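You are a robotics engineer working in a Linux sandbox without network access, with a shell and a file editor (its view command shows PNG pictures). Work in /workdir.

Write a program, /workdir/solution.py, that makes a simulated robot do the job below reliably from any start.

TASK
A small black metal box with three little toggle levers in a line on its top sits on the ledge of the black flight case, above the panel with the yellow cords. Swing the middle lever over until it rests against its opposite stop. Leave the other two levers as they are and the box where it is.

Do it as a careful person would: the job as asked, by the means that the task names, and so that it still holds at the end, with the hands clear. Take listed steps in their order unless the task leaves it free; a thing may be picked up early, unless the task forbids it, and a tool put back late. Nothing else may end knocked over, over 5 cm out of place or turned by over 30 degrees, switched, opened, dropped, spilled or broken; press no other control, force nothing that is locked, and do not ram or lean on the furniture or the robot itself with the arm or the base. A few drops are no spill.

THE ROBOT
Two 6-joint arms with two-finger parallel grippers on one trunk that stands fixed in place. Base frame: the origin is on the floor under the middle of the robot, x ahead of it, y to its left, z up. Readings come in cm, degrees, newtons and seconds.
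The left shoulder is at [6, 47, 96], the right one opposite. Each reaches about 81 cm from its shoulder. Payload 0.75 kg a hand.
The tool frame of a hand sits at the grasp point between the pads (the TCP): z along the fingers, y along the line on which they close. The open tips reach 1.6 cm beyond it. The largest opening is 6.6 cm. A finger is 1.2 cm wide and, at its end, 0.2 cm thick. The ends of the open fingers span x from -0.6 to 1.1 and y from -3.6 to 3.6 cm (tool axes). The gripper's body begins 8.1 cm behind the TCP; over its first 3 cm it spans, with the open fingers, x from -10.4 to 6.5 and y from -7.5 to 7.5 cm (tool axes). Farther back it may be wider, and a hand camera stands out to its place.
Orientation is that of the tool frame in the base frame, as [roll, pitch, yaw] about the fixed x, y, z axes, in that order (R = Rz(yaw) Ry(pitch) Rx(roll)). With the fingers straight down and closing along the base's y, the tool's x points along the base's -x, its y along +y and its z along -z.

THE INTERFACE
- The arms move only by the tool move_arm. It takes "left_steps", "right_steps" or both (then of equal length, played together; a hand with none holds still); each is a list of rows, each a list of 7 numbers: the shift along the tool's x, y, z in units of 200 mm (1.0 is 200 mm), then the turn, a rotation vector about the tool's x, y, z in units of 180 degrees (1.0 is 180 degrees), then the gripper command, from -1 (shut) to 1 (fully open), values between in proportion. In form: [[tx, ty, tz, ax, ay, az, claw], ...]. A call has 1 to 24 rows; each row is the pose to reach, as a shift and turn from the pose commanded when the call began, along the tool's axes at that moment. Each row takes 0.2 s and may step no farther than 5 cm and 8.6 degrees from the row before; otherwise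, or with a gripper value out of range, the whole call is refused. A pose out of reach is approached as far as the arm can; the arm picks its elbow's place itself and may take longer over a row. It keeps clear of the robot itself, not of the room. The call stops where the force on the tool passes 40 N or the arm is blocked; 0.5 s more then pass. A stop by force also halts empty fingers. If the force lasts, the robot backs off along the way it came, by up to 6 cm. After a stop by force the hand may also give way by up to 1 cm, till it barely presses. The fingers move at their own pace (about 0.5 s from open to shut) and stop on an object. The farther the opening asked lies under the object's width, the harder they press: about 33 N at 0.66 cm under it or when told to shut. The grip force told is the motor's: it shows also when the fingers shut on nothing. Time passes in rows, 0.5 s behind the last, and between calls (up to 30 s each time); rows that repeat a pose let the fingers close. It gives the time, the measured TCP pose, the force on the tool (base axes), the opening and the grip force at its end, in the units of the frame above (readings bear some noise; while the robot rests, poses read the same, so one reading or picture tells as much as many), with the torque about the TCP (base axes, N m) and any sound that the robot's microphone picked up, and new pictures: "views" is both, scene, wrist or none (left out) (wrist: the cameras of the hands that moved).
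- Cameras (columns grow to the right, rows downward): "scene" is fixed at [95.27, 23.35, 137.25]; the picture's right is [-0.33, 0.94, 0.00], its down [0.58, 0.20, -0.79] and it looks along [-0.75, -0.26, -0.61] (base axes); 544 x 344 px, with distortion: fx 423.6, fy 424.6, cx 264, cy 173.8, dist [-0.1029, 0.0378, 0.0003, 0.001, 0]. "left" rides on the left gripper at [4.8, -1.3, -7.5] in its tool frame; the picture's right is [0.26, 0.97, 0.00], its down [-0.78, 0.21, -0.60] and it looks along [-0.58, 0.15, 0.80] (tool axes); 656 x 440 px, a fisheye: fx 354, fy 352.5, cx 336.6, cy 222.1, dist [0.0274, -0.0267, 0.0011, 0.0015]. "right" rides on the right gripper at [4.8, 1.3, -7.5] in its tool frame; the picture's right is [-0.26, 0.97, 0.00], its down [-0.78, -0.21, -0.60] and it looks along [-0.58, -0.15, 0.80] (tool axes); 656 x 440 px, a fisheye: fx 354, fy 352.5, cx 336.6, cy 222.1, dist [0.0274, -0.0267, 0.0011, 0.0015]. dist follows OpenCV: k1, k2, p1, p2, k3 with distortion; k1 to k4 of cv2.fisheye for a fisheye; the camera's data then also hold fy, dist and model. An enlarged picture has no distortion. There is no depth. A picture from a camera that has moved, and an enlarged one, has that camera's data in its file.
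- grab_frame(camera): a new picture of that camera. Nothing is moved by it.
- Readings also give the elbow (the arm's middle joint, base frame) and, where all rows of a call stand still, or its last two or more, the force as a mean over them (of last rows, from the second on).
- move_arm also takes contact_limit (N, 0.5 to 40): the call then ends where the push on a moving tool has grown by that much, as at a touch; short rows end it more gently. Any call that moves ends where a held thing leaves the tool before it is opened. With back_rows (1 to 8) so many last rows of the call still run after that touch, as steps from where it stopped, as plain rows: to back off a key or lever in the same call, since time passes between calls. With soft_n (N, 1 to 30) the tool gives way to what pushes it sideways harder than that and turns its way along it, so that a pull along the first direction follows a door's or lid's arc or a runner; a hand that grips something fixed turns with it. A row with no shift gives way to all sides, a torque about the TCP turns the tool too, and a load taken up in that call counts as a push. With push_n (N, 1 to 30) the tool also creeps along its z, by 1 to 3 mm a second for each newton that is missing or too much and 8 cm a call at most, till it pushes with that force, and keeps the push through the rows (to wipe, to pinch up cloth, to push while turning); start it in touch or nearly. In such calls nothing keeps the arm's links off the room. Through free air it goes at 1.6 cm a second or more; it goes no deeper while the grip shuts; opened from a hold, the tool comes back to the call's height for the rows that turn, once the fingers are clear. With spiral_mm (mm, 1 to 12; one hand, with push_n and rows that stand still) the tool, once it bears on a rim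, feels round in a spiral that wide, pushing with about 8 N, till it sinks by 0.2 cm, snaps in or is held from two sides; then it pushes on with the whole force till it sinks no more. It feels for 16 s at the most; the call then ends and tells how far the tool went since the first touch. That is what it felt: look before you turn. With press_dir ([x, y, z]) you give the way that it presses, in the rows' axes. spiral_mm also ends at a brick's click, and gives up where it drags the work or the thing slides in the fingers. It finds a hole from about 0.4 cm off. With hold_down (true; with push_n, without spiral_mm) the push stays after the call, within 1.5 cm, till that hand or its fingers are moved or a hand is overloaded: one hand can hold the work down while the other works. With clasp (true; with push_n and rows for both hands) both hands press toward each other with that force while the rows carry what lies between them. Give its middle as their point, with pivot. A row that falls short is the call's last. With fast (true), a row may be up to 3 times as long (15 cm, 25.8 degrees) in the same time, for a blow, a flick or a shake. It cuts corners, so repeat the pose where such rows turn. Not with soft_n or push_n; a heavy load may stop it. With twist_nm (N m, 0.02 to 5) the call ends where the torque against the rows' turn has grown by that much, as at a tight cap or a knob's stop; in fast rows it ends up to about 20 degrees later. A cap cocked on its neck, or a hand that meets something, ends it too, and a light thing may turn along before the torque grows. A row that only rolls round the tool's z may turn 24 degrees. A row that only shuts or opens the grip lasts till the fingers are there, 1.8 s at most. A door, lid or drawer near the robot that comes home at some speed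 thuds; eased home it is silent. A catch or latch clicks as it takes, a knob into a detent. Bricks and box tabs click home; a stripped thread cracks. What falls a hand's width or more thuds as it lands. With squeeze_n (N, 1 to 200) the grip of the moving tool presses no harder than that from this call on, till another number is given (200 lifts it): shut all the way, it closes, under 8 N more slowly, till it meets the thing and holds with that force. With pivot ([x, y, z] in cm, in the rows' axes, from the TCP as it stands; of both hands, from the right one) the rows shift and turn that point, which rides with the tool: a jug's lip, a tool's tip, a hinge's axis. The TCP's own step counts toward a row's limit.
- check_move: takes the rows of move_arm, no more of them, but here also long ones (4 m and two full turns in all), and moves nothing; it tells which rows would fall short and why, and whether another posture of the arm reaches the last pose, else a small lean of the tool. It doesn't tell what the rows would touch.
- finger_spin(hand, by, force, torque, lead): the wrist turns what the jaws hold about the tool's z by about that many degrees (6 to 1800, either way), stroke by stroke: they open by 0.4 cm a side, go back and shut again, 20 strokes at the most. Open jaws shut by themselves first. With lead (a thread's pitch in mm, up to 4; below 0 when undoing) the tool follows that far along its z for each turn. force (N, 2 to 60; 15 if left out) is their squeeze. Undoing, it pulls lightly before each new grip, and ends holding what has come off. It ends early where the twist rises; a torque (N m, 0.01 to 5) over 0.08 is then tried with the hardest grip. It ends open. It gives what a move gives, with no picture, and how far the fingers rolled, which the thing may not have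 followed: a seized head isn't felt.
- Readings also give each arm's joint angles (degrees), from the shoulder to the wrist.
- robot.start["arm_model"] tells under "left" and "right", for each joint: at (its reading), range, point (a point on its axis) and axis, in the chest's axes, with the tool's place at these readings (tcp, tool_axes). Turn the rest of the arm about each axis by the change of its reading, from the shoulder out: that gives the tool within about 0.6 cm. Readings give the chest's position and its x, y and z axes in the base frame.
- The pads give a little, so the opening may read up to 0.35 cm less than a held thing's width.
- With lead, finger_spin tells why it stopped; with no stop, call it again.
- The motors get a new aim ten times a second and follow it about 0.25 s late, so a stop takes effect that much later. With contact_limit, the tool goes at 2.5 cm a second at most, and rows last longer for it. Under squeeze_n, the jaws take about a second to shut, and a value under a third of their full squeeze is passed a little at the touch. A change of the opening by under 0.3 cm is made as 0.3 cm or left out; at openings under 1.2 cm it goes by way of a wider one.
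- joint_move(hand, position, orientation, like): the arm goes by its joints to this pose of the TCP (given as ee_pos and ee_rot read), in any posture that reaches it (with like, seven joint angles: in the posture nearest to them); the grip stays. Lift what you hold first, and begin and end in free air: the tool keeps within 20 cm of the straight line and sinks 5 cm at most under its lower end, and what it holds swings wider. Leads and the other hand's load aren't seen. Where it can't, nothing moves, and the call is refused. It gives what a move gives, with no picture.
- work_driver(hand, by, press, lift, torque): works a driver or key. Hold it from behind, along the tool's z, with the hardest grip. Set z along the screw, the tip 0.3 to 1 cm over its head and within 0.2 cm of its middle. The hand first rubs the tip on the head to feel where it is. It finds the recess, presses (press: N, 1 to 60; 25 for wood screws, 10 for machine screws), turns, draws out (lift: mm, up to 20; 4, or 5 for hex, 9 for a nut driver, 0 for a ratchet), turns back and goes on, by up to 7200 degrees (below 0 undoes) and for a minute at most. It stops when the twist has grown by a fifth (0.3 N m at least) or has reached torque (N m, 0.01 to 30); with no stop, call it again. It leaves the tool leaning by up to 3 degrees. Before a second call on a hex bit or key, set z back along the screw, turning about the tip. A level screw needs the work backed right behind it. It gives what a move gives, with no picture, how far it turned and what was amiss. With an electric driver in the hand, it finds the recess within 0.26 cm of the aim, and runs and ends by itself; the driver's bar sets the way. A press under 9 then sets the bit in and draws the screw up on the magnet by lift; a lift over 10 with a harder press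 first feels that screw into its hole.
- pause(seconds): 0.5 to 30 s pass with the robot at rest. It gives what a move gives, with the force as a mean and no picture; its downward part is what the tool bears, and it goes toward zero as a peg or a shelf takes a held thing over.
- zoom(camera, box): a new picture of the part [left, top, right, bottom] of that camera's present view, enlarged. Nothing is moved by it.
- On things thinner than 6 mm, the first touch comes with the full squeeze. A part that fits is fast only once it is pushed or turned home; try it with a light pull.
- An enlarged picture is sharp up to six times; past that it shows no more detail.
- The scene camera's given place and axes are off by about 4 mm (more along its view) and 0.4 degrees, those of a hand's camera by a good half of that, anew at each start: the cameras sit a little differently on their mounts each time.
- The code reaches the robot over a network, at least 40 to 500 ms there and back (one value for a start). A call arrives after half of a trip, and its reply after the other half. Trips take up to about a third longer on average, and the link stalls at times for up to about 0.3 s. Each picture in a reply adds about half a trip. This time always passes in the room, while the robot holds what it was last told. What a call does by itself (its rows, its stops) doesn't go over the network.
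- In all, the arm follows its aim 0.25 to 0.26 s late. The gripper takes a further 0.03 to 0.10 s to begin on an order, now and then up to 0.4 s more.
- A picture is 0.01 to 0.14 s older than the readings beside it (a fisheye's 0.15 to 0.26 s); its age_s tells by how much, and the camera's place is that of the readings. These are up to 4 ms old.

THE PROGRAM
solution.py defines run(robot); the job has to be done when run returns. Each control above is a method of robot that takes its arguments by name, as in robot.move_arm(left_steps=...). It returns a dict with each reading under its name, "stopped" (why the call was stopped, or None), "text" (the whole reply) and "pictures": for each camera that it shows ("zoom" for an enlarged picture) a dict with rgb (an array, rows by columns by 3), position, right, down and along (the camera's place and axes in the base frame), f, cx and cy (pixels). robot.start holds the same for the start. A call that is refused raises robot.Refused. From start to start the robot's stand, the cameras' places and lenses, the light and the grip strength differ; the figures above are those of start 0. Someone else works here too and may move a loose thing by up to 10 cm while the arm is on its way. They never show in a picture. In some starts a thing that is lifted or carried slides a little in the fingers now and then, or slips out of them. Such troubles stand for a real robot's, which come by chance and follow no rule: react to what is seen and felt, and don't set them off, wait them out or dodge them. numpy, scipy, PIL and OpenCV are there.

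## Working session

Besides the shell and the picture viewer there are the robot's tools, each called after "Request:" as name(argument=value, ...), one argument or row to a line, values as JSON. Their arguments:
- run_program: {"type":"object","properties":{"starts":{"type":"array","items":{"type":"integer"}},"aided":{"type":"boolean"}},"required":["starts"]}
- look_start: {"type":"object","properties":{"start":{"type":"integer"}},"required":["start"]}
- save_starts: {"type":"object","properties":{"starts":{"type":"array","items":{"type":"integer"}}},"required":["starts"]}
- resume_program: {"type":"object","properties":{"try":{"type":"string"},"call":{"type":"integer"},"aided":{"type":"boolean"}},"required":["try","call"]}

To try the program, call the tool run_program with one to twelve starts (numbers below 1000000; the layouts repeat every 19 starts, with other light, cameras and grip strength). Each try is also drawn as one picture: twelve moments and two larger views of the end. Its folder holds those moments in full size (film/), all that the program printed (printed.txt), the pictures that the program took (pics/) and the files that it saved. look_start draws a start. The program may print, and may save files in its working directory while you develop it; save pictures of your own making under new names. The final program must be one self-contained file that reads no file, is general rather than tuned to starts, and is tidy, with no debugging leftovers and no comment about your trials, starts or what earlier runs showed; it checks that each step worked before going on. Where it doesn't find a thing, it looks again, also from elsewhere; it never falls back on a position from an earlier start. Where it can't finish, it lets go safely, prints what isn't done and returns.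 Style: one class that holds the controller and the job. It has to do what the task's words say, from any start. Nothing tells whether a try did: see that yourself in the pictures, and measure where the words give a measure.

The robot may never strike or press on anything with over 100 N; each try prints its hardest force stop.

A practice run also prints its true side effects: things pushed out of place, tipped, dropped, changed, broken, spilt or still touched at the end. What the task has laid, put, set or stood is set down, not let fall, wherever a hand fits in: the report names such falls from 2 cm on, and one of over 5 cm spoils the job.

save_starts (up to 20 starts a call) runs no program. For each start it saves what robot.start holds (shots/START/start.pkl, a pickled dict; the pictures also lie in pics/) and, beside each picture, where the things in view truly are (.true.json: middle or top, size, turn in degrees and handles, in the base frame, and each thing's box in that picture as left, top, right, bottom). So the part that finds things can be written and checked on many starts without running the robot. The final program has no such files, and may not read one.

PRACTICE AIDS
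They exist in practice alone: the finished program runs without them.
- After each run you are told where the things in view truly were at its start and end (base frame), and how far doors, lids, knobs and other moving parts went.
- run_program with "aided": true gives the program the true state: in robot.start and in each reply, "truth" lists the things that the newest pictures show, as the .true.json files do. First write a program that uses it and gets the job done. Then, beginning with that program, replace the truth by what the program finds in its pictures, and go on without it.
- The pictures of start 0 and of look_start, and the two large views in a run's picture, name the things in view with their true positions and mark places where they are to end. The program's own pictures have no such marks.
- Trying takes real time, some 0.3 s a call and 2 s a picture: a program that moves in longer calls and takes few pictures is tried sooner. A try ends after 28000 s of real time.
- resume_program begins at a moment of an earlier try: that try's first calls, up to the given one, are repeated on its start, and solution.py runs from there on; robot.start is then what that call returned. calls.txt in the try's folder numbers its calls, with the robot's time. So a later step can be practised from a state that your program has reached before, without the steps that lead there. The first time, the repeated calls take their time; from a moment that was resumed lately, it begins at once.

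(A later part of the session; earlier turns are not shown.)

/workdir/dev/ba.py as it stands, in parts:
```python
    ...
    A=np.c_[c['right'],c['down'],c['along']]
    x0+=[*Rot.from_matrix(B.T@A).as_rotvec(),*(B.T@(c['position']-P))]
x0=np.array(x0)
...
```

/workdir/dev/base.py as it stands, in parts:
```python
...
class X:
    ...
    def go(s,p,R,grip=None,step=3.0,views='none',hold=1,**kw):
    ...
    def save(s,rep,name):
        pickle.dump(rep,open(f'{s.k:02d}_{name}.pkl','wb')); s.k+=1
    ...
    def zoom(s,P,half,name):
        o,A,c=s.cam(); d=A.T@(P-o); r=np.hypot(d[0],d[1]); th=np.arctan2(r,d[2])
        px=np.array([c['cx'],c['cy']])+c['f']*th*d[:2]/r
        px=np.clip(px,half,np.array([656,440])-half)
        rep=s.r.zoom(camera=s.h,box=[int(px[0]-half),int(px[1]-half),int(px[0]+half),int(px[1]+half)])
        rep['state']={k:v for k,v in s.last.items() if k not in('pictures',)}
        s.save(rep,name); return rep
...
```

View /workdir/pics/m.png

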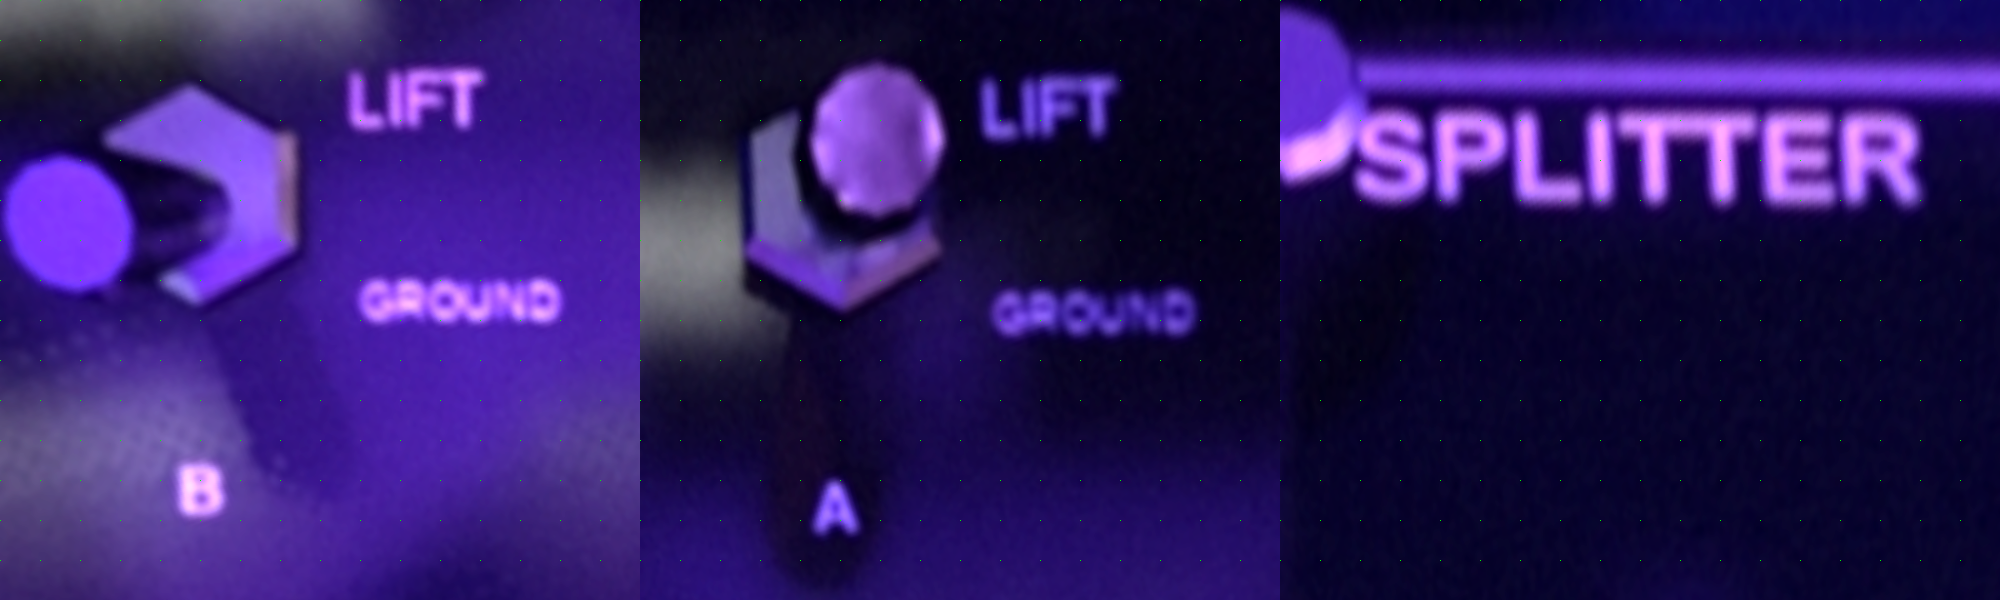

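```bash
cd /workdir; cat > dev/vis.py <<'E'
import numpy as np, cv2
from scipy.spatial.transform import Rotation
from scipy.optimize import least_squares

PITCH = 3.8
LEVERS = (-PITCH, 0.0, PITCH)
MARKS = [mark for x, letter in zip(LEVERS, "ABC") for mark in (
    ("LIFT", x + 1.06, 0.50, 0.66, 0.285),
    ("GROUND", x + 1.29, -0.51, 1.0, 0.195),
    (letter, x, -1.46, 0.22, 0.25))] + [("SPLITTER", -4.02, 4.70, 2.82, 0.44)]
UP = np.array([0.0, 0.0, 1.0])

def frame(axes, origin):
    pose = np.eye(4)
    pose[:3, :3], pose[:3, 3] = axes, origin
    return pose

def turn(degrees):
    return Rotation.from_rotvec(degrees, degrees=True).as_matrix()

def carry(pose, points):
    return np.asarray(points) @ pose[:3, :3].T + pose[:3, 3]

def camera_pose(pic):
    axes = np.column_stack([pic["right"], pic["down"], pic["along"]])
    return frame(Rotation.from_matrix(axes).as_matrix(), pic["position"])

def projector(pic, pose):
    lens = np.array([[pic["f"], 0, pic["cx"]], [0, pic["f"], pic["cy"]], [0, 0, 1]])
    return lens @ (np.linalg.inv(camera_pose(pic)) @ pose)[:3]

def project(pic, pose, points):
    p = projector(pic, pose)
    rays = np.asarray(points) @ p[:, :3].T + p[:, 3]
    return rays[..., :2] / rays[..., 2:]

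def flatten(pic, image, pose, middle, size, scale):
    """The picture redrawn on the plane z = 0 of pose"""
    w, h = size
    grid = np.array([[1 / scale, 0, middle[0] - (w - 1) / 2 / scale],
                     [0, -1 / scale, middle[1] + (h - 1) / 2 / scale], [0, 0, 0], [0, 0, 1]])
    return cv2.warpPerspective(image, projector(pic, pose) @ grid, (w, h),
                               flags=cv2.WARP_INVERSE_MAP | cv2.INTER_LINEAR, borderMode=cv2.BORDER_REPLICATE)

def grey(pic):
    return np.sqrt(pic["rgb"].astype(np.float32) @ np.float32([0.45, 0.3, 0.25]) + 10)

def draw_word(word, width, height, scale, size):
    sheet = np.zeros((200, 1000), np.uint8)
    cv2.putText(sheet, word, (20, 150), cv2.FONT_HERSHEY_SIMPLEX, 5, 255, 20, cv2.LINE_AA)
    x, y, w, h = cv2.boundingRect(sheet)
    fine = 4
    ink = cv2.resize(sheet[y:y + h, x:x + w], (2 * round(width * scale * fine / 2), 2 * round(height * scale * fine / 2)), interpolation=cv2.INTER_AREA)
    pad = (np.array(size[::-1]) * fine - ink.shape) // 2
    return cv2.resize(np.pad(ink, np.c_[pad, pad]).astype(np.float32), size, interpolation=cv2.INTER_AREA)

SC = 50
_glyphs = {}
def match_marks(pic, image, box, reach):
    blur = 0.9 * SC * np.linalg.norm(pic["position"] - box[:3, 3]) / pic["f"]
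    out = []
    r = round(reach * SC)
    for i, (word, x, y, w, h) in enumerate(MARKS):
        size = (round((w + 0.3) * SC), round((h + 0.24) * SC))
        if word not in _glyphs: _glyphs[word] = draw_word(word, w, h, SC, size)
        glyph = cv2.GaussianBlur(_glyphs[word], (0, 0), blur)
        patch = flatten(pic, image, box, (x, y), (size[0] + 2 * r, size[1] + 2 * r), SC)
        patch = cv2.GaussianBlur(patch, (0, 0), 0.6)
        score = cv2.matchTemplate(patch, glyph, cv2.TM_CCOEFF_NORMED)
        _, best, _, (c, l) = cv2.minMaxLoc(score[1:-1, 1:-1])
        s = score[l:l + 3, c:c + 3]
        dx = np.clip(0.5 * (s[1, 2] - s[1, 0]) / max(2 * s[1, 1] - s[1, 0] - s[1, 2], 1e-6), -1, 1)
        dy = np.clip(0.5 * (s[2, 1] - s[0, 1]) / max(2 * s[1, 1] - s[0, 1] - s[2, 1], 1e-6), -1, 1)
        spot = (x + (c + 1 + dx - r) / SC, y - (l + 1 + dy - r) / SC, 0)
        out.append((i, best, project(pic, box, spot)))
    return out

def fit_box(pic, guess, verbose=False):
    image = grey(pic)
    box = guess
    for reach in (0.45, 0.25, 0.1):
        found = [m for m in match_marks(pic, image, box, reach) if m[1] > 0.55]
        if len(found) < 4:
            return None, found
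        model = np.array([(*MARKS[i][1:3], 0) for i, _, _ in found])
        seen = np.array([m[2] for m in found])
        unit = 0.015 * pic["f"] / np.linalg.norm(pic["position"] - box[:3, 3])
        def moved(v): return guess @ frame(turn(v[:3]), v[3:])
        def misfit(v): return np.r_[(project(pic, moved(v), model) - seen).ravel() / unit, v[:3] / 6]
        s = least_squares(misfit, np.zeros(6), loss="soft_l1")
        s = least_squares(misfit, s.x, loss="cauchy")
        box = moved(s.x)
    err = np.linalg.norm(s.fun[:-3].reshape(-1, 2), axis=1)
    if verbose: print([(MARKS[m[0]][0], round(m[1], 2), round(float(e), 1)) for m, e in zip(found, err)])
    return box, [m for m, e in zip(found, err) if e < 4]

def search(pic, yaws, ranges, tilt=np.eye(3), top=5):
    scale = 10
    rows, cols = pic["rgb"].shape[:2]
    cam = camera_pose(pic)
    ray = cam[:3, :3] @ [(cols / 2 - pic["cx"]) / pic["f"], (rows / 2 - pic["cy"]) / pic["f"], 1]
    ray /= np.linalg.norm(ray)
    image = grey(pic)
    size = (116, 40)
    pattern = np.zeros(size[::-1], np.float32)
    mid = np.array([0.6, -0.4])
    for word, x, y, w, h in MARKS[:-1]:
        gx = (np.arange(size[0]) - (size[0] - 1) / 2) / scale + mid[0]
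        gy = -(np.arange(size[1]) - (size[1] - 1) / 2) / scale + mid[1]
        pattern += np.outer(np.clip((h / 2 - abs(gy - y)) * scale + 0.5, 0, 1), np.clip((w / 2 - abs(gx - x)) * scale + 0.5, 0, 1)).astype(np.float32)
    band = lambda a, s: cv2.GaussianBlur(a, (0, 0), 0.11 * s) - cv2.GaussianBlur(a, (0, 0), 0.3 * s)
    pattern = band(pattern, scale)
    hits = []
    for dist in ranges:
        fine = band(image, pic["f"] / dist)
        fine = fine / np.sqrt(cv2.GaussianBlur(fine ** 2, (0, 0), 0.4 * pic["f"] / dist) + 0.06 ** 2)
        n = int(scale * dist * cols / pic["f"] * 1.5) + size[0]
        for yaw in yaws:
            plane = frame(tilt @ turn(UP * yaw), cam[:3, 3] + ray * dist)
            flat = flatten(pic, np.pad(fine[1:-1,1:-1],1), plane, (0, 0), (n, n), scale)
            score = cv2.matchTemplate(flat, pattern, cv2.TM_CCORR) / np.abs(pattern).sum()
            _, best, _, (c, l) = cv2.minMaxLoc(score)
            shift = np.array([c + (size[0] - n) / 2, -l - (size[1] - n) / 2]) / scale - mid
            hits.append((best, plane @ frame(np.eye(3), (*shift, 0)), yaw, dist))
    hits.sort(key=lambda h: -h[0])
    return hits[:top]
E
cat > dev/t1.py <<'E'
import sys,pickle,glob,time; sys.path.insert(0,'dev')
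from vis import *
np.set_printoptions(precision=2,suppress=True,linewidth=200)
out=[]
for f in sorted(glob.glob('runs/004_start7/[0-9]*.pkl'))+sorted(glob.glob('runs/003_start6/*z.pkl')):
    pic=pickle.load(open(f,'rb'))['pictures']['zoom']
    P=np.array([51.6,-3.17,78.55]) if '004' in f else np.array([58.6,3.9,78.55])
    cam=camera_pose(pic); ray=cam[:3,:3]@[(328-pic['cx'])/pic['f'],(328-pic['cy'])/pic['f'],1]; ray/=np.linalg.norm(ray)
    d=(P[2]-pic['position'][2])/ray[2]
    t=time.time()
    hits=search(pic,np.arange(-147,-122,3),d*1.04**np.arange(-4,5))
    print(f,round(d,1),[(round(h[0],2),int(h[2]),round(float(h[3]),1)) for h in hits],hits[0][1][:3,3]-P,round(time.time()-t,2))
    box,found=fit_box(pic,hits[0][1],True)
    if box is not None:
        print('    ',len(found),box[:3,3]-P,Rotation.from_matrix(box[:3,:3]).as_euler('xyz',degrees=True))
        out.append((f,pic,box,found))
pickle.dump(out,open('dev/fits.pkl','wb'))
E
python3 dev/t1.py
```

```text
runs/004_start7/00_far.pkl 40.0 [(1.17, -138, 40.0), (1.16, -138, 38.5), (0.92, -138, 37.0), (0.91, -138, 41.6), (0.76, -138, 45.0)] [ 0.74 -0.32  0.  ] 0.39
[('LIFT', 0.92, 1.7), ('GROUND', 0.94, 0.5), ('A', 0.93, 0.5), ('LIFT', 0.93, 0.4), ('GROUND', 0.95, 0.1), ('B', 0.96, 0.4), ('LIFT', 0.94, 0.2), ('GROUND', 0.95, 0.6), ('C', 0.92, 0.3)]
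     9 [0.31 0.06 0.48] [  -0.14    0.68 -137.26]
runs/004_start7/01_far2.pkl 39.3 [(1.14, -138, 39.3), (1.13, -138, 37.8), (0.88, -138, 36.3), (0.87, -138, 40.9), (0.73, -141, 37.8)] [ 0.73 -0.29  0.  ] 0.6
[('LIFT', 0.93, 0.9), ('GROUND', 0.94, 1.2), ('A', 0.92, 0.6), ('LIFT', 0.94, 0.3), ('GROUND', 0.94, 0.4), ('B', 0.96, 0.6), ('LIFT', 0.94, 0.2), ('GROUND', 0.95, 0.3), ('C', 0.96, 0.2)]
     9 [0.31 0.06 0.48] [  -0.06    0.41 -137.6 ]
runs/004_start7/02_v1.pkl 29.1 [(0.89, -138, 29.1), (0.87, -138, 30.2), (0.75, -138, 27.9), (0.73, -138, 31.4), (0.65, -135, 29.1)] [0.11 0.1  0.  ] 0.5
[('LIFT', 0.97, 0.7), ('GROUND', 0.98, 0.6), ('A', 0.96, 0.4), ('GROUND', 0.97, 0.5), ('B', 0.98, 2.8), ('GROUND', 0.96, 3.0), ('C', 0.95, 0.6), ('SPLITTER', 0.82, 0.1)]
     8 [ 0.14  0.01 -0.06] [   0.86   -1.4  -138.33]
runs/004_start7/03_v2.pkl 21.5 [(0.72, -138, 21.5), (0.69, -138, 22.4), (0.58, -138, 20.7), (0.57, -135, 21.5), (0.55, -138, 23.3)] [ 0.15 -0.14  0.  ] 0.46
[('LIFT', 0.57, 0.1), ('GROUND', 0.63, 3.6), ('LIFT', 0.93, 0.8), ('GROUND', 0.96, 0.2), ('B', 0.95, 0.2), ('GROUND', 0.97, 0.5), ('C', 0.96, 0.3), ('SPLITTER', 0.6, 9.5)]
     7 [ 0.11 -0.06  0.13] [   0.19   -0.01 -136.88]
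runs/004_start7/04_v3.pkl 19.7 [(0.72, -138, 19.7), (0.67, -138, 20.5), (0.67, -138, 19.0), (0.49, -138, 23.1), (0.49, -138, 21.3)] [-0.01 -0.28  0.  ] 0.5
[('LIFT', 0.96, 0.1), ('GROUND', 0.65, 4.5), ('GROUND', 0.88, 0.4), ('B', 0.97, 0.6), ('GROUND', 0.96, 0.4), ('C', 0.95, 0.5), ('SPLITTER', 0.77, 7.4)]
     5 [ 0.01 -0.2   0.13] [   0.13    0.27 -137.06]
runs/004_start7/05_v4.pkl 16.7 [(0.76, -138, 16.7), (0.73, -138, 16.0), (0.67, -138, 17.3), (0.6, -138, 15.4), (0.59, -138, 18.0)] [-0.14 -0.07  0.  ] 0.34
[('LIFT', 0.96, 0.4), ('GROUND', 0.92, 1.9), ('A', 0.97, 4.2), ('LIFT', 0.61, 0.5), ('GROUND', 0.94, 1.1), ('B', 0.9, 3.0), ('GROUND', 0.96, 3.4), ('C', 0.89, 1.3), ('SPLITTER', 0.76, 0.5)]
     8 [-0.14 -0.18 -0.17] [   1.7    -1.15 -137.74]
runs/004_start7/06_s.pkl 15.0 [(0.57, -135, 15.0), (0.51, -135, 14.5), (0.5, -135, 15.6), (0.45, -138, 15.0), (0.45, -138, 15.6)] [-0.   -0.13  0.  ] 0.31
[('LIFT', 0.95, 0.7), ('GROUND', 0.92, 3.0), ('A', 0.86, 6.8), ('LIFT', 0.69, 1.8), ('GROUND', 0.93, 0.3), ('B', 0.97, 0.4), ('LIFT', 0.79, 1.3), ('GROUND', 0.89, 0.3), ('SPLITTER', 0.82, 6.9)]
     7 [-0.07 -0.13 -0.06] [   0.77    0.38 -136.64]
runs/004_start7/07_s.pkl 15.3 [(0.54, -138, 15.3), (0.51, -126, 14.1), (0.5, -138, 15.9), (0.5, -126, 14.7), (0.48, -126, 15.3)] [-0.22 -0.27  0.  ] 0.32
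[('LIFT', 0.95, 0.7), ('GROUND', 0.95, 0.5), ('A', 0.96, 1.8), ('GROUND', 0.91, 0.9), ('B', 0.97, 3.0), ('GROUND', 0.94, 3.6), ('C', 0.92, 0.5), ('SPLITTER', 0.73, 0.2)]
     8 [-0.2  -0.35 -0.08] [   1.07   -0.63 -138.16]
runs/004_start7/08_s.pkl 16.4 [(0.77, -138, 16.4), (0.73, -138, 15.7), (0.7, -138, 17.0), (0.63, -138, 15.1), (0.62, -135, 16.4)] [-0.16 -0.18  0.  ] 0.33
[('LIFT', 0.96, 0.3), ('GROUND', 0.92, 1.7), ('A', 0.97, 3.8), ('GROUND', 0.9, 1.3), ('B', 0.94, 2.9), ('GROUND', 0.94, 3.7), ('C', 0.92, 0.8), ('SPLITTER', 0.77, 0.3)]
     8 [-0.1  -0.24 -0.11] [   1.71   -1.12 -137.78]
runs/004_start7/09_s.pkl 17.3 [(0.77, -138, 17.3), (0.71, -138, 16.6), (0.67, -138, 18.0), (0.62, -138, 16.0), (0.56, -138, 18.7)] [-0.11 -0.09  0.  ] 0.36
[('LIFT', 0.94, 0.5), ('GROUND', 0.94, 2.2), ('A', 0.97, 4.5), ('LIFT', 0.65, 0.9), ('GROUND', 0.95, 0.6), ('B', 0.9, 2.5), ('GROUND', 0.96, 3.5), ('C', 0.89, 1.7), ('SPLITTER', 0.77, 0.4)]
     8 [-0.06 -0.16 -0.1 ] [   1.69   -1.02 -137.62]
runs/004_start7/10_s.pkl 16.0 [(0.74, -138, 16.0), (0.7, -138, 16.6), (0.67, -138, 15.3), (0.61, -135, 16.0), (0.59, -138, 14.8)] [-0.17 -0.2   0.  ] 0.33
[('LIFT', 0.96, 0.4), ('GROUND', 0.91, 1.8), ('A', 0.97, 4.2), ('GROUND', 0.92, 1.3), ('B', 0.94, 2.8), ('GROUND', 0.94, 3.7), ('C', 0.88, 1.0), ('SPLITTER', 0.75, 0.4)]
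     7 [-0.12 -0.25 -0.1 ] [   1.82   -1.17 -137.74]
runs/004_start7/11_s.pkl 16.0 [(0.71, -138, 16.0), (0.7, -138, 16.6), (0.68, -138, 15.4), (0.6, -138, 14.8), (0.6, -135, 16.6)] [-0.13 -0.13  0.  ] 0.34
[('LIFT', 0.96, 0.3), ('GROUND', 0.91, 1.8), ('A', 0.97, 3.9), ('GROUND', 0.9, 1.4), ('B', 0.94, 2.9), ('GROUND', 0.94, 3.5), ('C', 0.9, 0.8), ('SPLITTER', 0.76, 0.4)]
     8 [-0.1  -0.25 -0.1 ] [   1.73   -1.08 -137.75]
runs/004_start7/12_s.pkl 15.6 [(0.65, -138, 15.6), (0.64, -138, 16.2), (0.55, -138, 16.9), (0.53, -135, 15.6), (0.52, -135, 16.2)] [-0.19 -0.12  0.  ] 0.33
[('LIFT', 0.75, 1.1), ('GROUND', 0.88, 0.6), ('A', 0.95, 1.7), ('GROUND', 0.96, 0.7), ('B', 0.97, 3.0), ('GROUND', 0.92, 3.5), ('C', 0.89, 0.7), ('SPLITTER', 0.75, 0.3)]
     8 [-0.13 -0.23 -0.2 ] [   1.91   -1.1  -137.7 ]
runs/004_start7/13_s.pkl 16.4 [(0.77, -138, 16.4), (0.76, -138, 15.8), (0.65, -138, 15.2), (0.61, -138, 17.1), (0.54, -135, 16.4)] [-0.1  -0.26  0.  ] 0.32
[('LIFT', 0.95, 0.3), ('GROUND', 0.9, 0.8), ('A', 0.97, 4.6), ('LIFT', 0.61, 0.4), ('GROUND', 0.75, 1.4), ('B', 0.94, 3.1), ('GROUND', 0.94, 4.1), ('C', 0.94, 1.2), ('SPLITTER', 0.76, 0.5)]
     7 [-0.06 -0.22  0.03] [   1.6    -1.28 -137.9 ]
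runs/004_start7/14_v5.pkl 23.6 [(1.06, -138, 23.6), (1.0, -138, 24.5), (0.85, -138, 22.7), (0.75, -138, 25.5), (0.67, -141, 24.5)] [-0.45 -0.19  0.  ] 0.48
[('LIFT', 0.93, 0.2), ('GROUND', 0.94, 1.8), ('A', 0.93, 2.9), ('LIFT', 0.94, 0.3), ('GROUND', 0.95, 0.4), ('B', 0.98, 0.4), ('LIFT', 0.93, 0.9), ('GROUND', 0.94, 0.2), ('C', 0.95, 0.3), ('SPLITTER', 0.72, 3.6)]
     10 [-0.37 -0.36 -0.12] [  -0.1     0.59 -137.8 ]
runs/004_start7/15_v6.pkl 20.1 [(0.6, -138, 20.1), (0.58, -138, 19.3), (0.56, -135, 20.1), (0.54, -138, 20.9), (0.5, -135, 20.9)] [ 0.04 -0.07  0.  ] 0.39
[('LIFT', 0.79, 1.1), ('GROUND', 0.97, 0.5), ('A', 0.91, 1.5), ('LIFT', 0.98, 0.7), ('GROUND', 0.97, 0.5), ('B', 0.95, 3.0), ('SPLITTER', 0.8, 0.4)]
     7 [-0.11 -0.02  0.29] [  -0.3    -2.41 -137.96]
runs/004_start7/16_v7.pkl 15.7 [(0.73, -138, 15.7), (0.66, -138, 16.3), (0.65, -138, 15.1), (0.62, -135, 15.7), (0.58, -135, 15.1)] [ 0.02 -0.25  0.  ] 0.35
[('LIFT', 0.91, 1.5), ('GROUND', 0.93, 0.6), ('A', 0.86, 0.6), ('LIFT', 0.96, 1.6), ('GROUND', 0.97, 0.5), ('B', 0.95, 0.2), ('LIFT', 0.87, 2.1), ('GROUND', 0.86, 0.6), ('C', 0.96, 0.3)]
     9 [-0.1  -0.26  0.16] [  -1.88    1.23 -136.42]
runs/003_start6/04_dz.pkl 15.2 [(1.06, -138, 15.9), (1.02, -138, 16.5), (0.85, -138, 15.2), (0.83, -138, 17.1), (0.71, -135, 15.9)] [-0.05  0.23 -0.32] 0.33
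[('LIFT', 0.92, 0.3), ('GROUND', 0.93, 1.9), ('A', 0.95, 3.1), ('LIFT', 0.93, 0.5), ('GROUND', 0.94, 0.3), ('B', 0.95, 0.2), ('LIFT', 0.95, 0.1), ('GROUND', 0.93, 0.9), ('C', 0.93, 0.6), ('SPLITTER', 0.59, 3.2)]
     10 [ 0.    0.19 -0.4 ] [  -1.61   -0.18 -137.96]
runs/003_start6/09_gz.pkl 14.5 [(0.61, -138, 15.1), (0.59, -138, 15.7), (0.53, -138, 14.5), (0.52, -135, 15.1), (0.49, -138, 16.3)] [-0.05  0.07 -0.43] 0.35
[('LIFT', 0.95, 1.1), ('GROUND', 0.95, 0.0), ('A', 0.96, 0.5), ('LIFT', 0.61, 0.7), ('GROUND', 0.93, 0.3), ('B', 0.93, 2.8), ('SPLITTER', 0.74, 0.1)]
     7 [-0.03  0.08 -0.39] [  -0.65   -1.56 -138.58]
runs/003_start6/14_jz.pkl 14.9 [(0.6, -138, 16.2), (0.59, -138, 15.5), (0.55, -135, 15.5), (0.51, -138, 16.8), (0.51, -138, 14.9)] [ 0.22  0.25 -0.99] 0.36
[('LIFT', 0.65, 1.5), ('LIFT', 0.94, 0.9), ('GROUND', 0.63, 0.6), ('B', 0.94, 0.1), ('LIFT', 0.65, 0.5), ('GROUND', 0.73, 0.8), ('C', 0.95, 2.4), ('SPLITTER', 0.73, 0.8)]
     8 [-0.1   0.38 -0.45] [  -1.31   -1.32 -137.86]
```

```bash
cd /workdir; cat > dev/ba3.py <<'E'
import sys,pickle; sys.path.insert(0,'dev')
import vis
from vis import *
np.set_printoptions(precision=3,suppress=True,linewidth=200)
fits=pickle.load(open('dev/fits.pkl','rb'))
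# best size of SPLITTER
f,pic,box,_=fits[5]
for w in (2.7,2.76,2.82,2.88,2.94):
  r=[]
  for h in (0.4,0.44,0.48):
    vis._glyphs.clear(); MARKS[-1]=("SPLITTER",-4.02,4.7,w,h)
    r.append(round(np.mean([match_marks(p,grey(p),b,0.4)[-1][1] for _,p,b,_ in fits[5:12]]),3))
  print(w,r)
vis._glyphs.clear(); MARKS[-1]=("SPLITTER",-4.02,4.7,2.82,.44)
obs=[]
for f,pic,box,_ in fits:
    m=[m for m in match_marks(pic,grey(pic),box,0.3) if m[1]>(0.88 if m[0]<9 else 0.7)]
    if len(m)>=6: obs.append((pic,box,m))
M0=np.array([(m[1],m[2],0) for m in MARKS])
def res(x,free):
    M=M0+x[:30].reshape(10,3); r=[]
    for i,(pic,box,m) in enumerate(obs):
        v=x[30+6*i:36+6*i]; b=box@frame(turn(v[:3]),v[3:])
        r+=list((project(pic,b,M[[k[0] for k in m]])-[k[2] for k in m]).ravel())
    d=x[:30].reshape(10,3)
    return np.r_[r,d[2]*300,d[8]*300,d[:9,2]*300,d[9,2]*free]
for free in (300,0.1):
    s=least_squares(res,np.zeros(30+6*len(obs)),args=(free,),loss='soft_l1',f_scale=0.3)
    print(M0+s.x[:30].reshape(10,3),np.std(s.fun),len(obs))
E
python3 dev/ba3.py
```

```text
2.7 [np.float64(0.662), np.float64(0.643), np.float64(0.588)]
2.76 [np.float64(0.738), np.float64(0.718), np.float64(0.661)]
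2.82 [np.float64(0.788), np.float64(0.768), np.float64(0.712)]
2.88 [np.float64(0.796), np.float64(0.778), np.float64(0.724)]
2.94 [np.float64(0.766), np.float64(0.75), np.float64(0.699)]
[[-2.677  0.488  0.   ]
 [-2.498 -0.522 -0.   ]
 [-3.8   -1.46   0.   ]
 [ 1.095  0.487  0.   ]
 [ 1.302 -0.523  0.   ]
 [ 0.001 -1.463  0.   ]
 [ 4.892  0.489 -0.   ]
 [ 5.102 -0.523  0.   ]
 [ 3.8   -1.46  -0.   ]
 [-3.808  4.665 -0.   ]] 0.07288109801560234 18
[[-2.677  0.487 -0.   ]
 [-2.498 -0.522 -0.   ]
 [-3.8   -1.46   0.   ]
 [ 1.095  0.486  0.   ]
 [ 1.302 -0.523  0.   ]
 [ 0.001 -1.463  0.   ]
 [ 4.892  0.489 -0.   ]
 [ 5.102 -0.523  0.   ]
 [ 3.8   -1.46  -0.   ]
 [-3.807  4.668 -0.004]] 0.07287450815565225 18
```

```bash
cd /workdir; python3 - <<'E'
s=open('dev/vis.py').read()
a=s.index('MARKS = ['); b=s.index('UP = ')
s=s[:a]+'''MARKS = (("LIFT", -2.68, 0.505, 0.66, 0.285), ("GROUND", -2.5, -0.505, 1.0, 0.195), ("A", -3.8, -1.443, 0.22, 0.25),
         ("LIFT", 1.095, 0.505, 0.66, 0.285), ("GROUND", 1.3, -0.505, 1.0, 0.195), ("B", 0.0, -1.445, 0.22, 0.25),
         ("LIFT", 4.893, 0.505, 0.66, 0.285), ("GROUND", 5.1, -0.505, 1.0, 0.195), ("C", 3.8, -1.443, 0.22, 0.25),
         ("SPLITTER", -3.808, 4.682, 2.86, 0.41))
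'''+s[b:]
open('dev/vis.py','w').write(s)
E
python3 dev/t1.py | grep '^    '
cat > dev/cap.py <<'E'
import sys,pickle; sys.path.insert(0,'dev')
from vis import *
from scipy.ndimage import map_coordinates
from scipy.optimize import minimize
np.set_printoptions(precision=3,suppress=True,linewidth=200)
fits=pickle.load(open('dev/fits.pkl','rb'))
th=np.linspace(0,2*np.pi,48,endpoint=False)
def ring(x,p,dr=0):
    a=np.radians(p[4]); c=np.array([x+p[0],p[1],p[2]])
    return c+(p[3]+dr)*(np.outer(np.cos(th),[1,0,0])+np.outer(np.sin(th),[0,np.cos(a),-np.sin(a)]))
G=[cv2.GaussianBlur(grey(p),(0,0),0.8) for _,p,_,_ in fits]
def cost(p,xs):
    t=0
    for (f,pic,box,_),g in zip(fits,G):
        for x in xs:
            a=project(pic,box,ring(x,p,-0.02)); b=project(pic,box,ring(x,p,0.02))
            d=map_coordinates(g,a.T[::-1],order=1,mode='nearest')-map_coordinates(g,b.T[::-1],order=1,mode='nearest')
            t+=np.tanh(d/2).mean()
    return -t
for xs in ([-3.8],[0],[3.8],LEVERS):
    s=minimize(cost,[0,-.8,2.0,.3,-22],args=(xs,),method='Powell'); print(s.x,s.fun)
p=s.x; ims=[]
for (f,pic,box,_) in fits:
    c=project(pic,box,[0,-.2,1]); k=90/(pic['f']/np.linalg.norm(pic['position']-box[:3,3]))
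    M=np.array([[k,0,150-k*c[0]],[0,k,150-k*c[1]]])
    im=cv2.warpAffine(pic['rgb'][:,:,::-1],M,(300,300),flags=cv2.INTER_CUBIC); im=(255*(im/255.)**.6).astype(np.uint8)
    hexa=[(0.55*np.sin(a),0.55*np.cos(a),zz) for a in np.arange(6)*np.pi/3 for zz in (0,0.2)]
    for q in project(pic,box,np.r_[ring(0,p)[::3],[[0,0,0]],hexa]): cv2.circle(im,tuple(np.round(M@[*q,1]).astype(int)),1,(0,255,0),-1)
    ims.append(im)
cv2.imwrite('pics/m.png',np.vstack([np.hstack(ims[i:i+5]) for i in range(0,20,5)]))
E
python3 dev/cap.py
```

```text
     9 [0.35 0.06 0.45] [   0.33    1.51 -136.33]
     9 [0.33 0.06 0.46] [   0.34    1.36 -136.51]
     8 [0.08 0.16 0.14] [   0.03    1.64 -136.36]
     8 [0.07 0.03 0.31] [   0.32    1.52 -136.05]
     7 [-0.03 -0.1   0.29] [   0.08    1.69 -136.17]
     9 [-0.17 -0.    0.08] [  -0.11    1.74 -136.21]
     9 [-0.07  0.    0.15] [   0.08    1.73 -135.97]
     8 [-0.25 -0.17  0.1 ] [  -0.13    1.63 -136.46]
     8 [-0.14 -0.06  0.14] [  -0.07    1.72 -136.24]
     9 [-0.09  0.02  0.16] [  -0.02    1.77 -136.12]
     8 [-0.15 -0.06  0.14] [  -0.05    1.7  -136.24]
     8 [-0.13 -0.07  0.14] [  -0.06    1.71 -136.23]
     8 [-0.14 -0.01  0.07] [  -0.11    1.68 -136.24]
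     9 [-0.1  -0.09  0.23] [   0.04    1.73 -136.2 ]
     10 [-0.43 -0.24 -0.03] [  -0.08    1.47 -136.66]
     7 [-0.02 -0.05  0.07] [   0.19    1.61 -136.25]
     9 [-0.1  -0.25  0.17] [  -0.25    1.73 -136.23]
     10 [-0.02  0.24 -0.37] [  -1.44    0.45 -136.93]
     7 [-0.05  0.2  -0.27] [  -1.47    0.65 -136.71]
     8 [-0.09  0.41 -0.45] [  -1.18    0.35 -136.82]
[  0.052  -0.84    2.011   0.268 -26.482] -14.831509
[  0.05   -0.834   2.004   0.267 -26.966] -13.766771
[  0.042  -0.838   2.006   0.271 -23.775] -14.911323
[  0.049  -0.835   2.004   0.268 -25.426] -43.430313
```

View /workdir/pics/m.png

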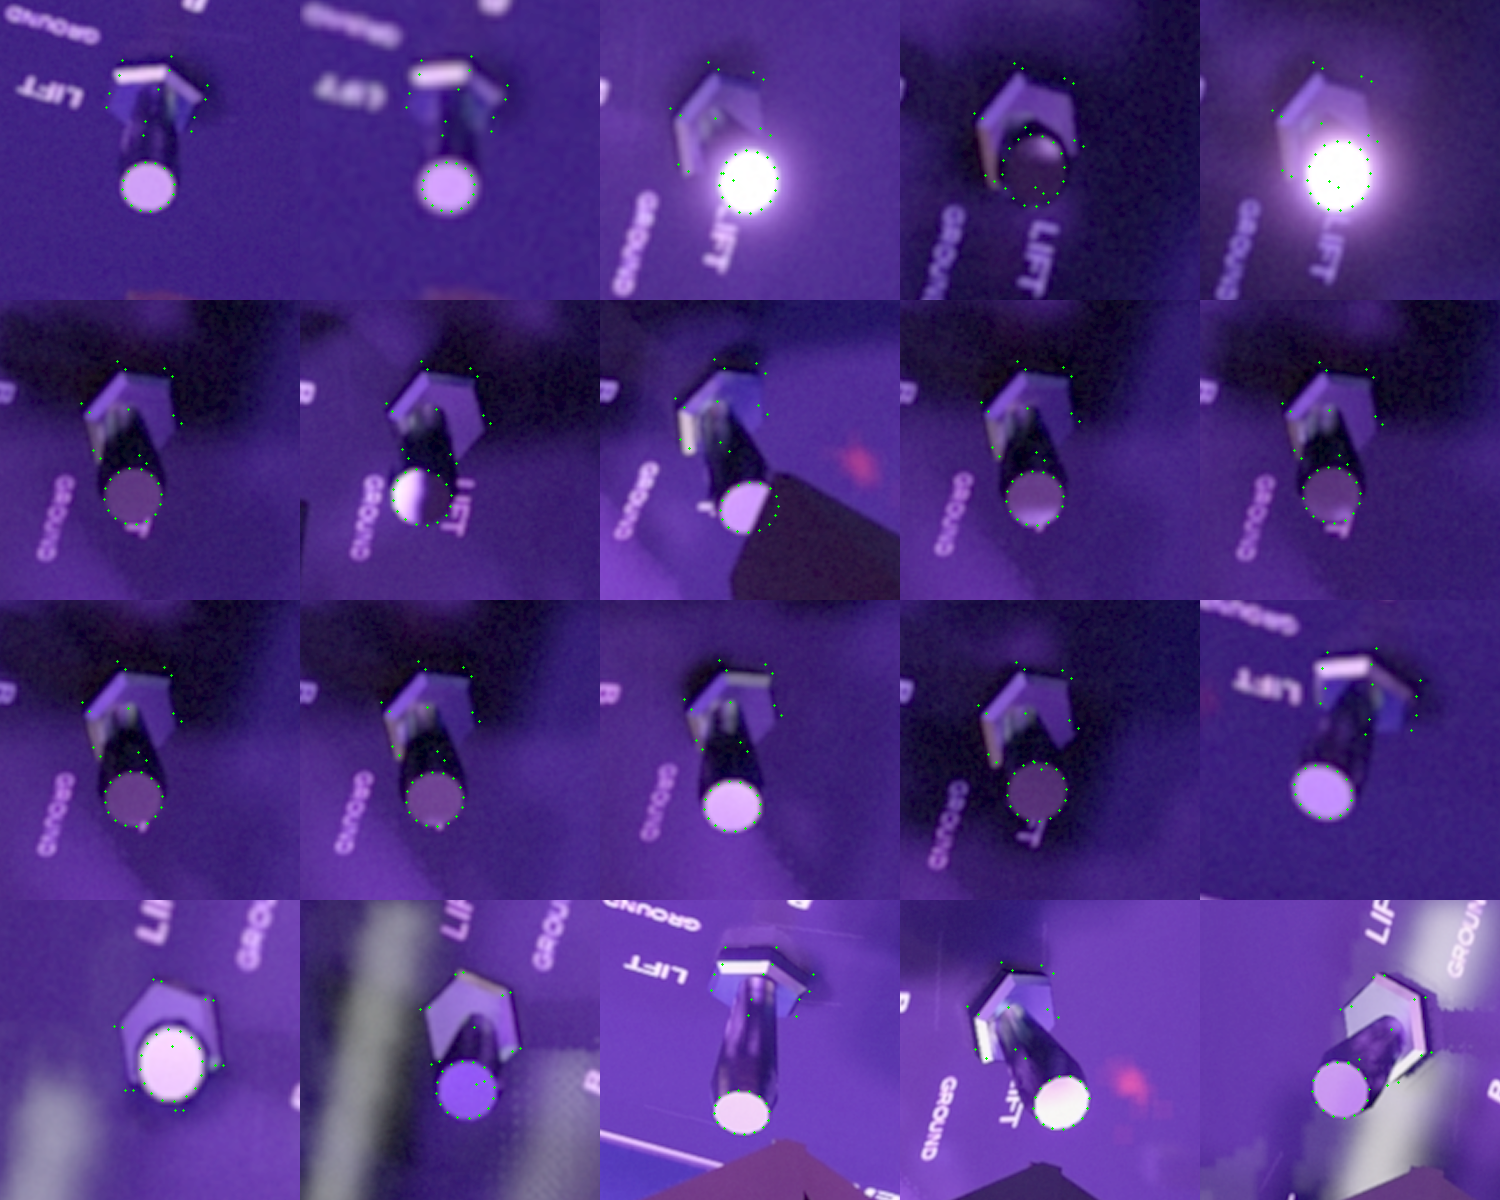

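```bash
cd /workdir; cat > dev/cord.py <<'E'
import pickle,numpy as np,cv2,json,sys
ims=[]
for s in map(int,sys.argv[1:]):
    st=pickle.load(open(f'shots/{s}/start.pkl','rb')); pic=st['pictures']['left']
    rgb=cv2.GaussianBlur(pic['rgb'],(0,0),1).astype(np.float32)
    r,g,b=rgb.transpose(2,0,1)
    y=((r+g)/2-b)/(r+20)
    th=cv2.morphologyEx(y,cv2.MORPH_TOPHAT,np.ones((21,21)))
    m=((y>0.1)&(th>0.25)&(r>110)&(g>0.4*r)&(g<0.85*r)).astype(np.uint8)
    im=pic['rgb'][:,:,::-1].copy(); im[m>0]=(0,255,0)
    n,lab,stt,cen=cv2.connectedComponentsWithStats(cv2.dilate(m,np.ones((15,15))))
    L=sorted([(int(m[lab==i].sum()),tuple(cen[i].astype(int))) for i in range(1,n)],reverse=True)[:4]
    print(s,[(a,tuple(map(int,b))) for a,b in L])
    ims.append(cv2.resize(im,(480,322),interpolation=cv2.INTER_AREA))
while len(ims)%4: ims.append(ims[0]*0)
cv2.imwrite('pics/m.png',np.vstack([np.hstack(ims[i:i+4]) for i in range(0,len(ims),4)]))
E
python3 dev/cord.py $(seq 0 18)
cat dev/base.py > solution.py; cat >> solution.py <<'E'
def run(robot):
    x=X(robot)
    P=np.array([55.1,.4,78.6])
    p0=x.cp.copy()
    R=Rot.from_euler('z',20,degrees=True).as_matrix()@x.cR
    R=R@Rot.from_euler('y',15,degrees=True).as_matrix()
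    x.go(p0,R,grip=1,hold=2)
    for g in (1,0.4,-0.2):
        x.go(p0,R,grip=g,hold=4)
        rep=robot.zoom(camera='left',box=[190,20,480,310]); rep['state']={k:v for k,v in x.last.items() if k!='pictures'}; x.save(rep,'f')
E
```

```text
0 [(522, (293, 173)), (239, (356, 261)), (131, (233, 369)), (108, (567, 408))]
1 [(744, (281, 94)), (514, (351, 209)), (288, (194, 326)), (7, (651, 371))]
2 [(453, (265, 107)), (400, (328, 206)), (175, (191, 305)), (29, (385, 431))]
3 [(558, (261, 134)), (329, (326, 225)), (137, (581, 380)), (130, (196, 331))]
4 [(635, (260, 82)), (484, (338, 195)), (200, (185, 320)), (21, (408, 432))]
5 [(478, (310, 213)), (471, (227, 88)), (203, (160, 352)), (130, (574, 402))]
6 [(691, (296, 150)), (320, (361, 249)), (158, (219, 357))]
7 [(609, (282, 106)), (308, (358, 225)), (161, (193, 353))]
8 [(455, (261, 96)), (433, (319, 210)), (159, (576, 385)), (126, (179, 325))]
9 [(431, (269, 152)), (263, (331, 240)), (114, (201, 335)), (1, (286, 393))]
10 [(786, (221, 44)), (514, (314, 165)), (258, (161, 322)), (209, (592, 374))]
11 [(630, (281, 150)), (92, (348, 236)), (79, (198, 342)), (66, (317, 260))]
12 [(759, (276, 109)), (465, (357, 213)), (280, (212, 340)), (17, (574, 400))]
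13 [(796, (288, 158)), (707, (199, 31)), (302, (582, 396)), (33, (64, 259))]
14 [(799, (274, 105)), (396, (355, 211)), (179, (210, 346)), (80, (597, 379))]
15 [(455, (337, 206)), (399, (265, 97)), (135, (190, 325)), (6, (519, 57))]
16 [(904, (286, 133)), (423, (354, 245)), (273, (198, 364)), (1, (226, 177))]
17 [(734, (275, 69)), (139, (368, 171)), (106, (335, 206)), (89, (196, 321))]
18 [(598, (283, 157)), (241, (348, 250)), (161, (219, 359))]
```

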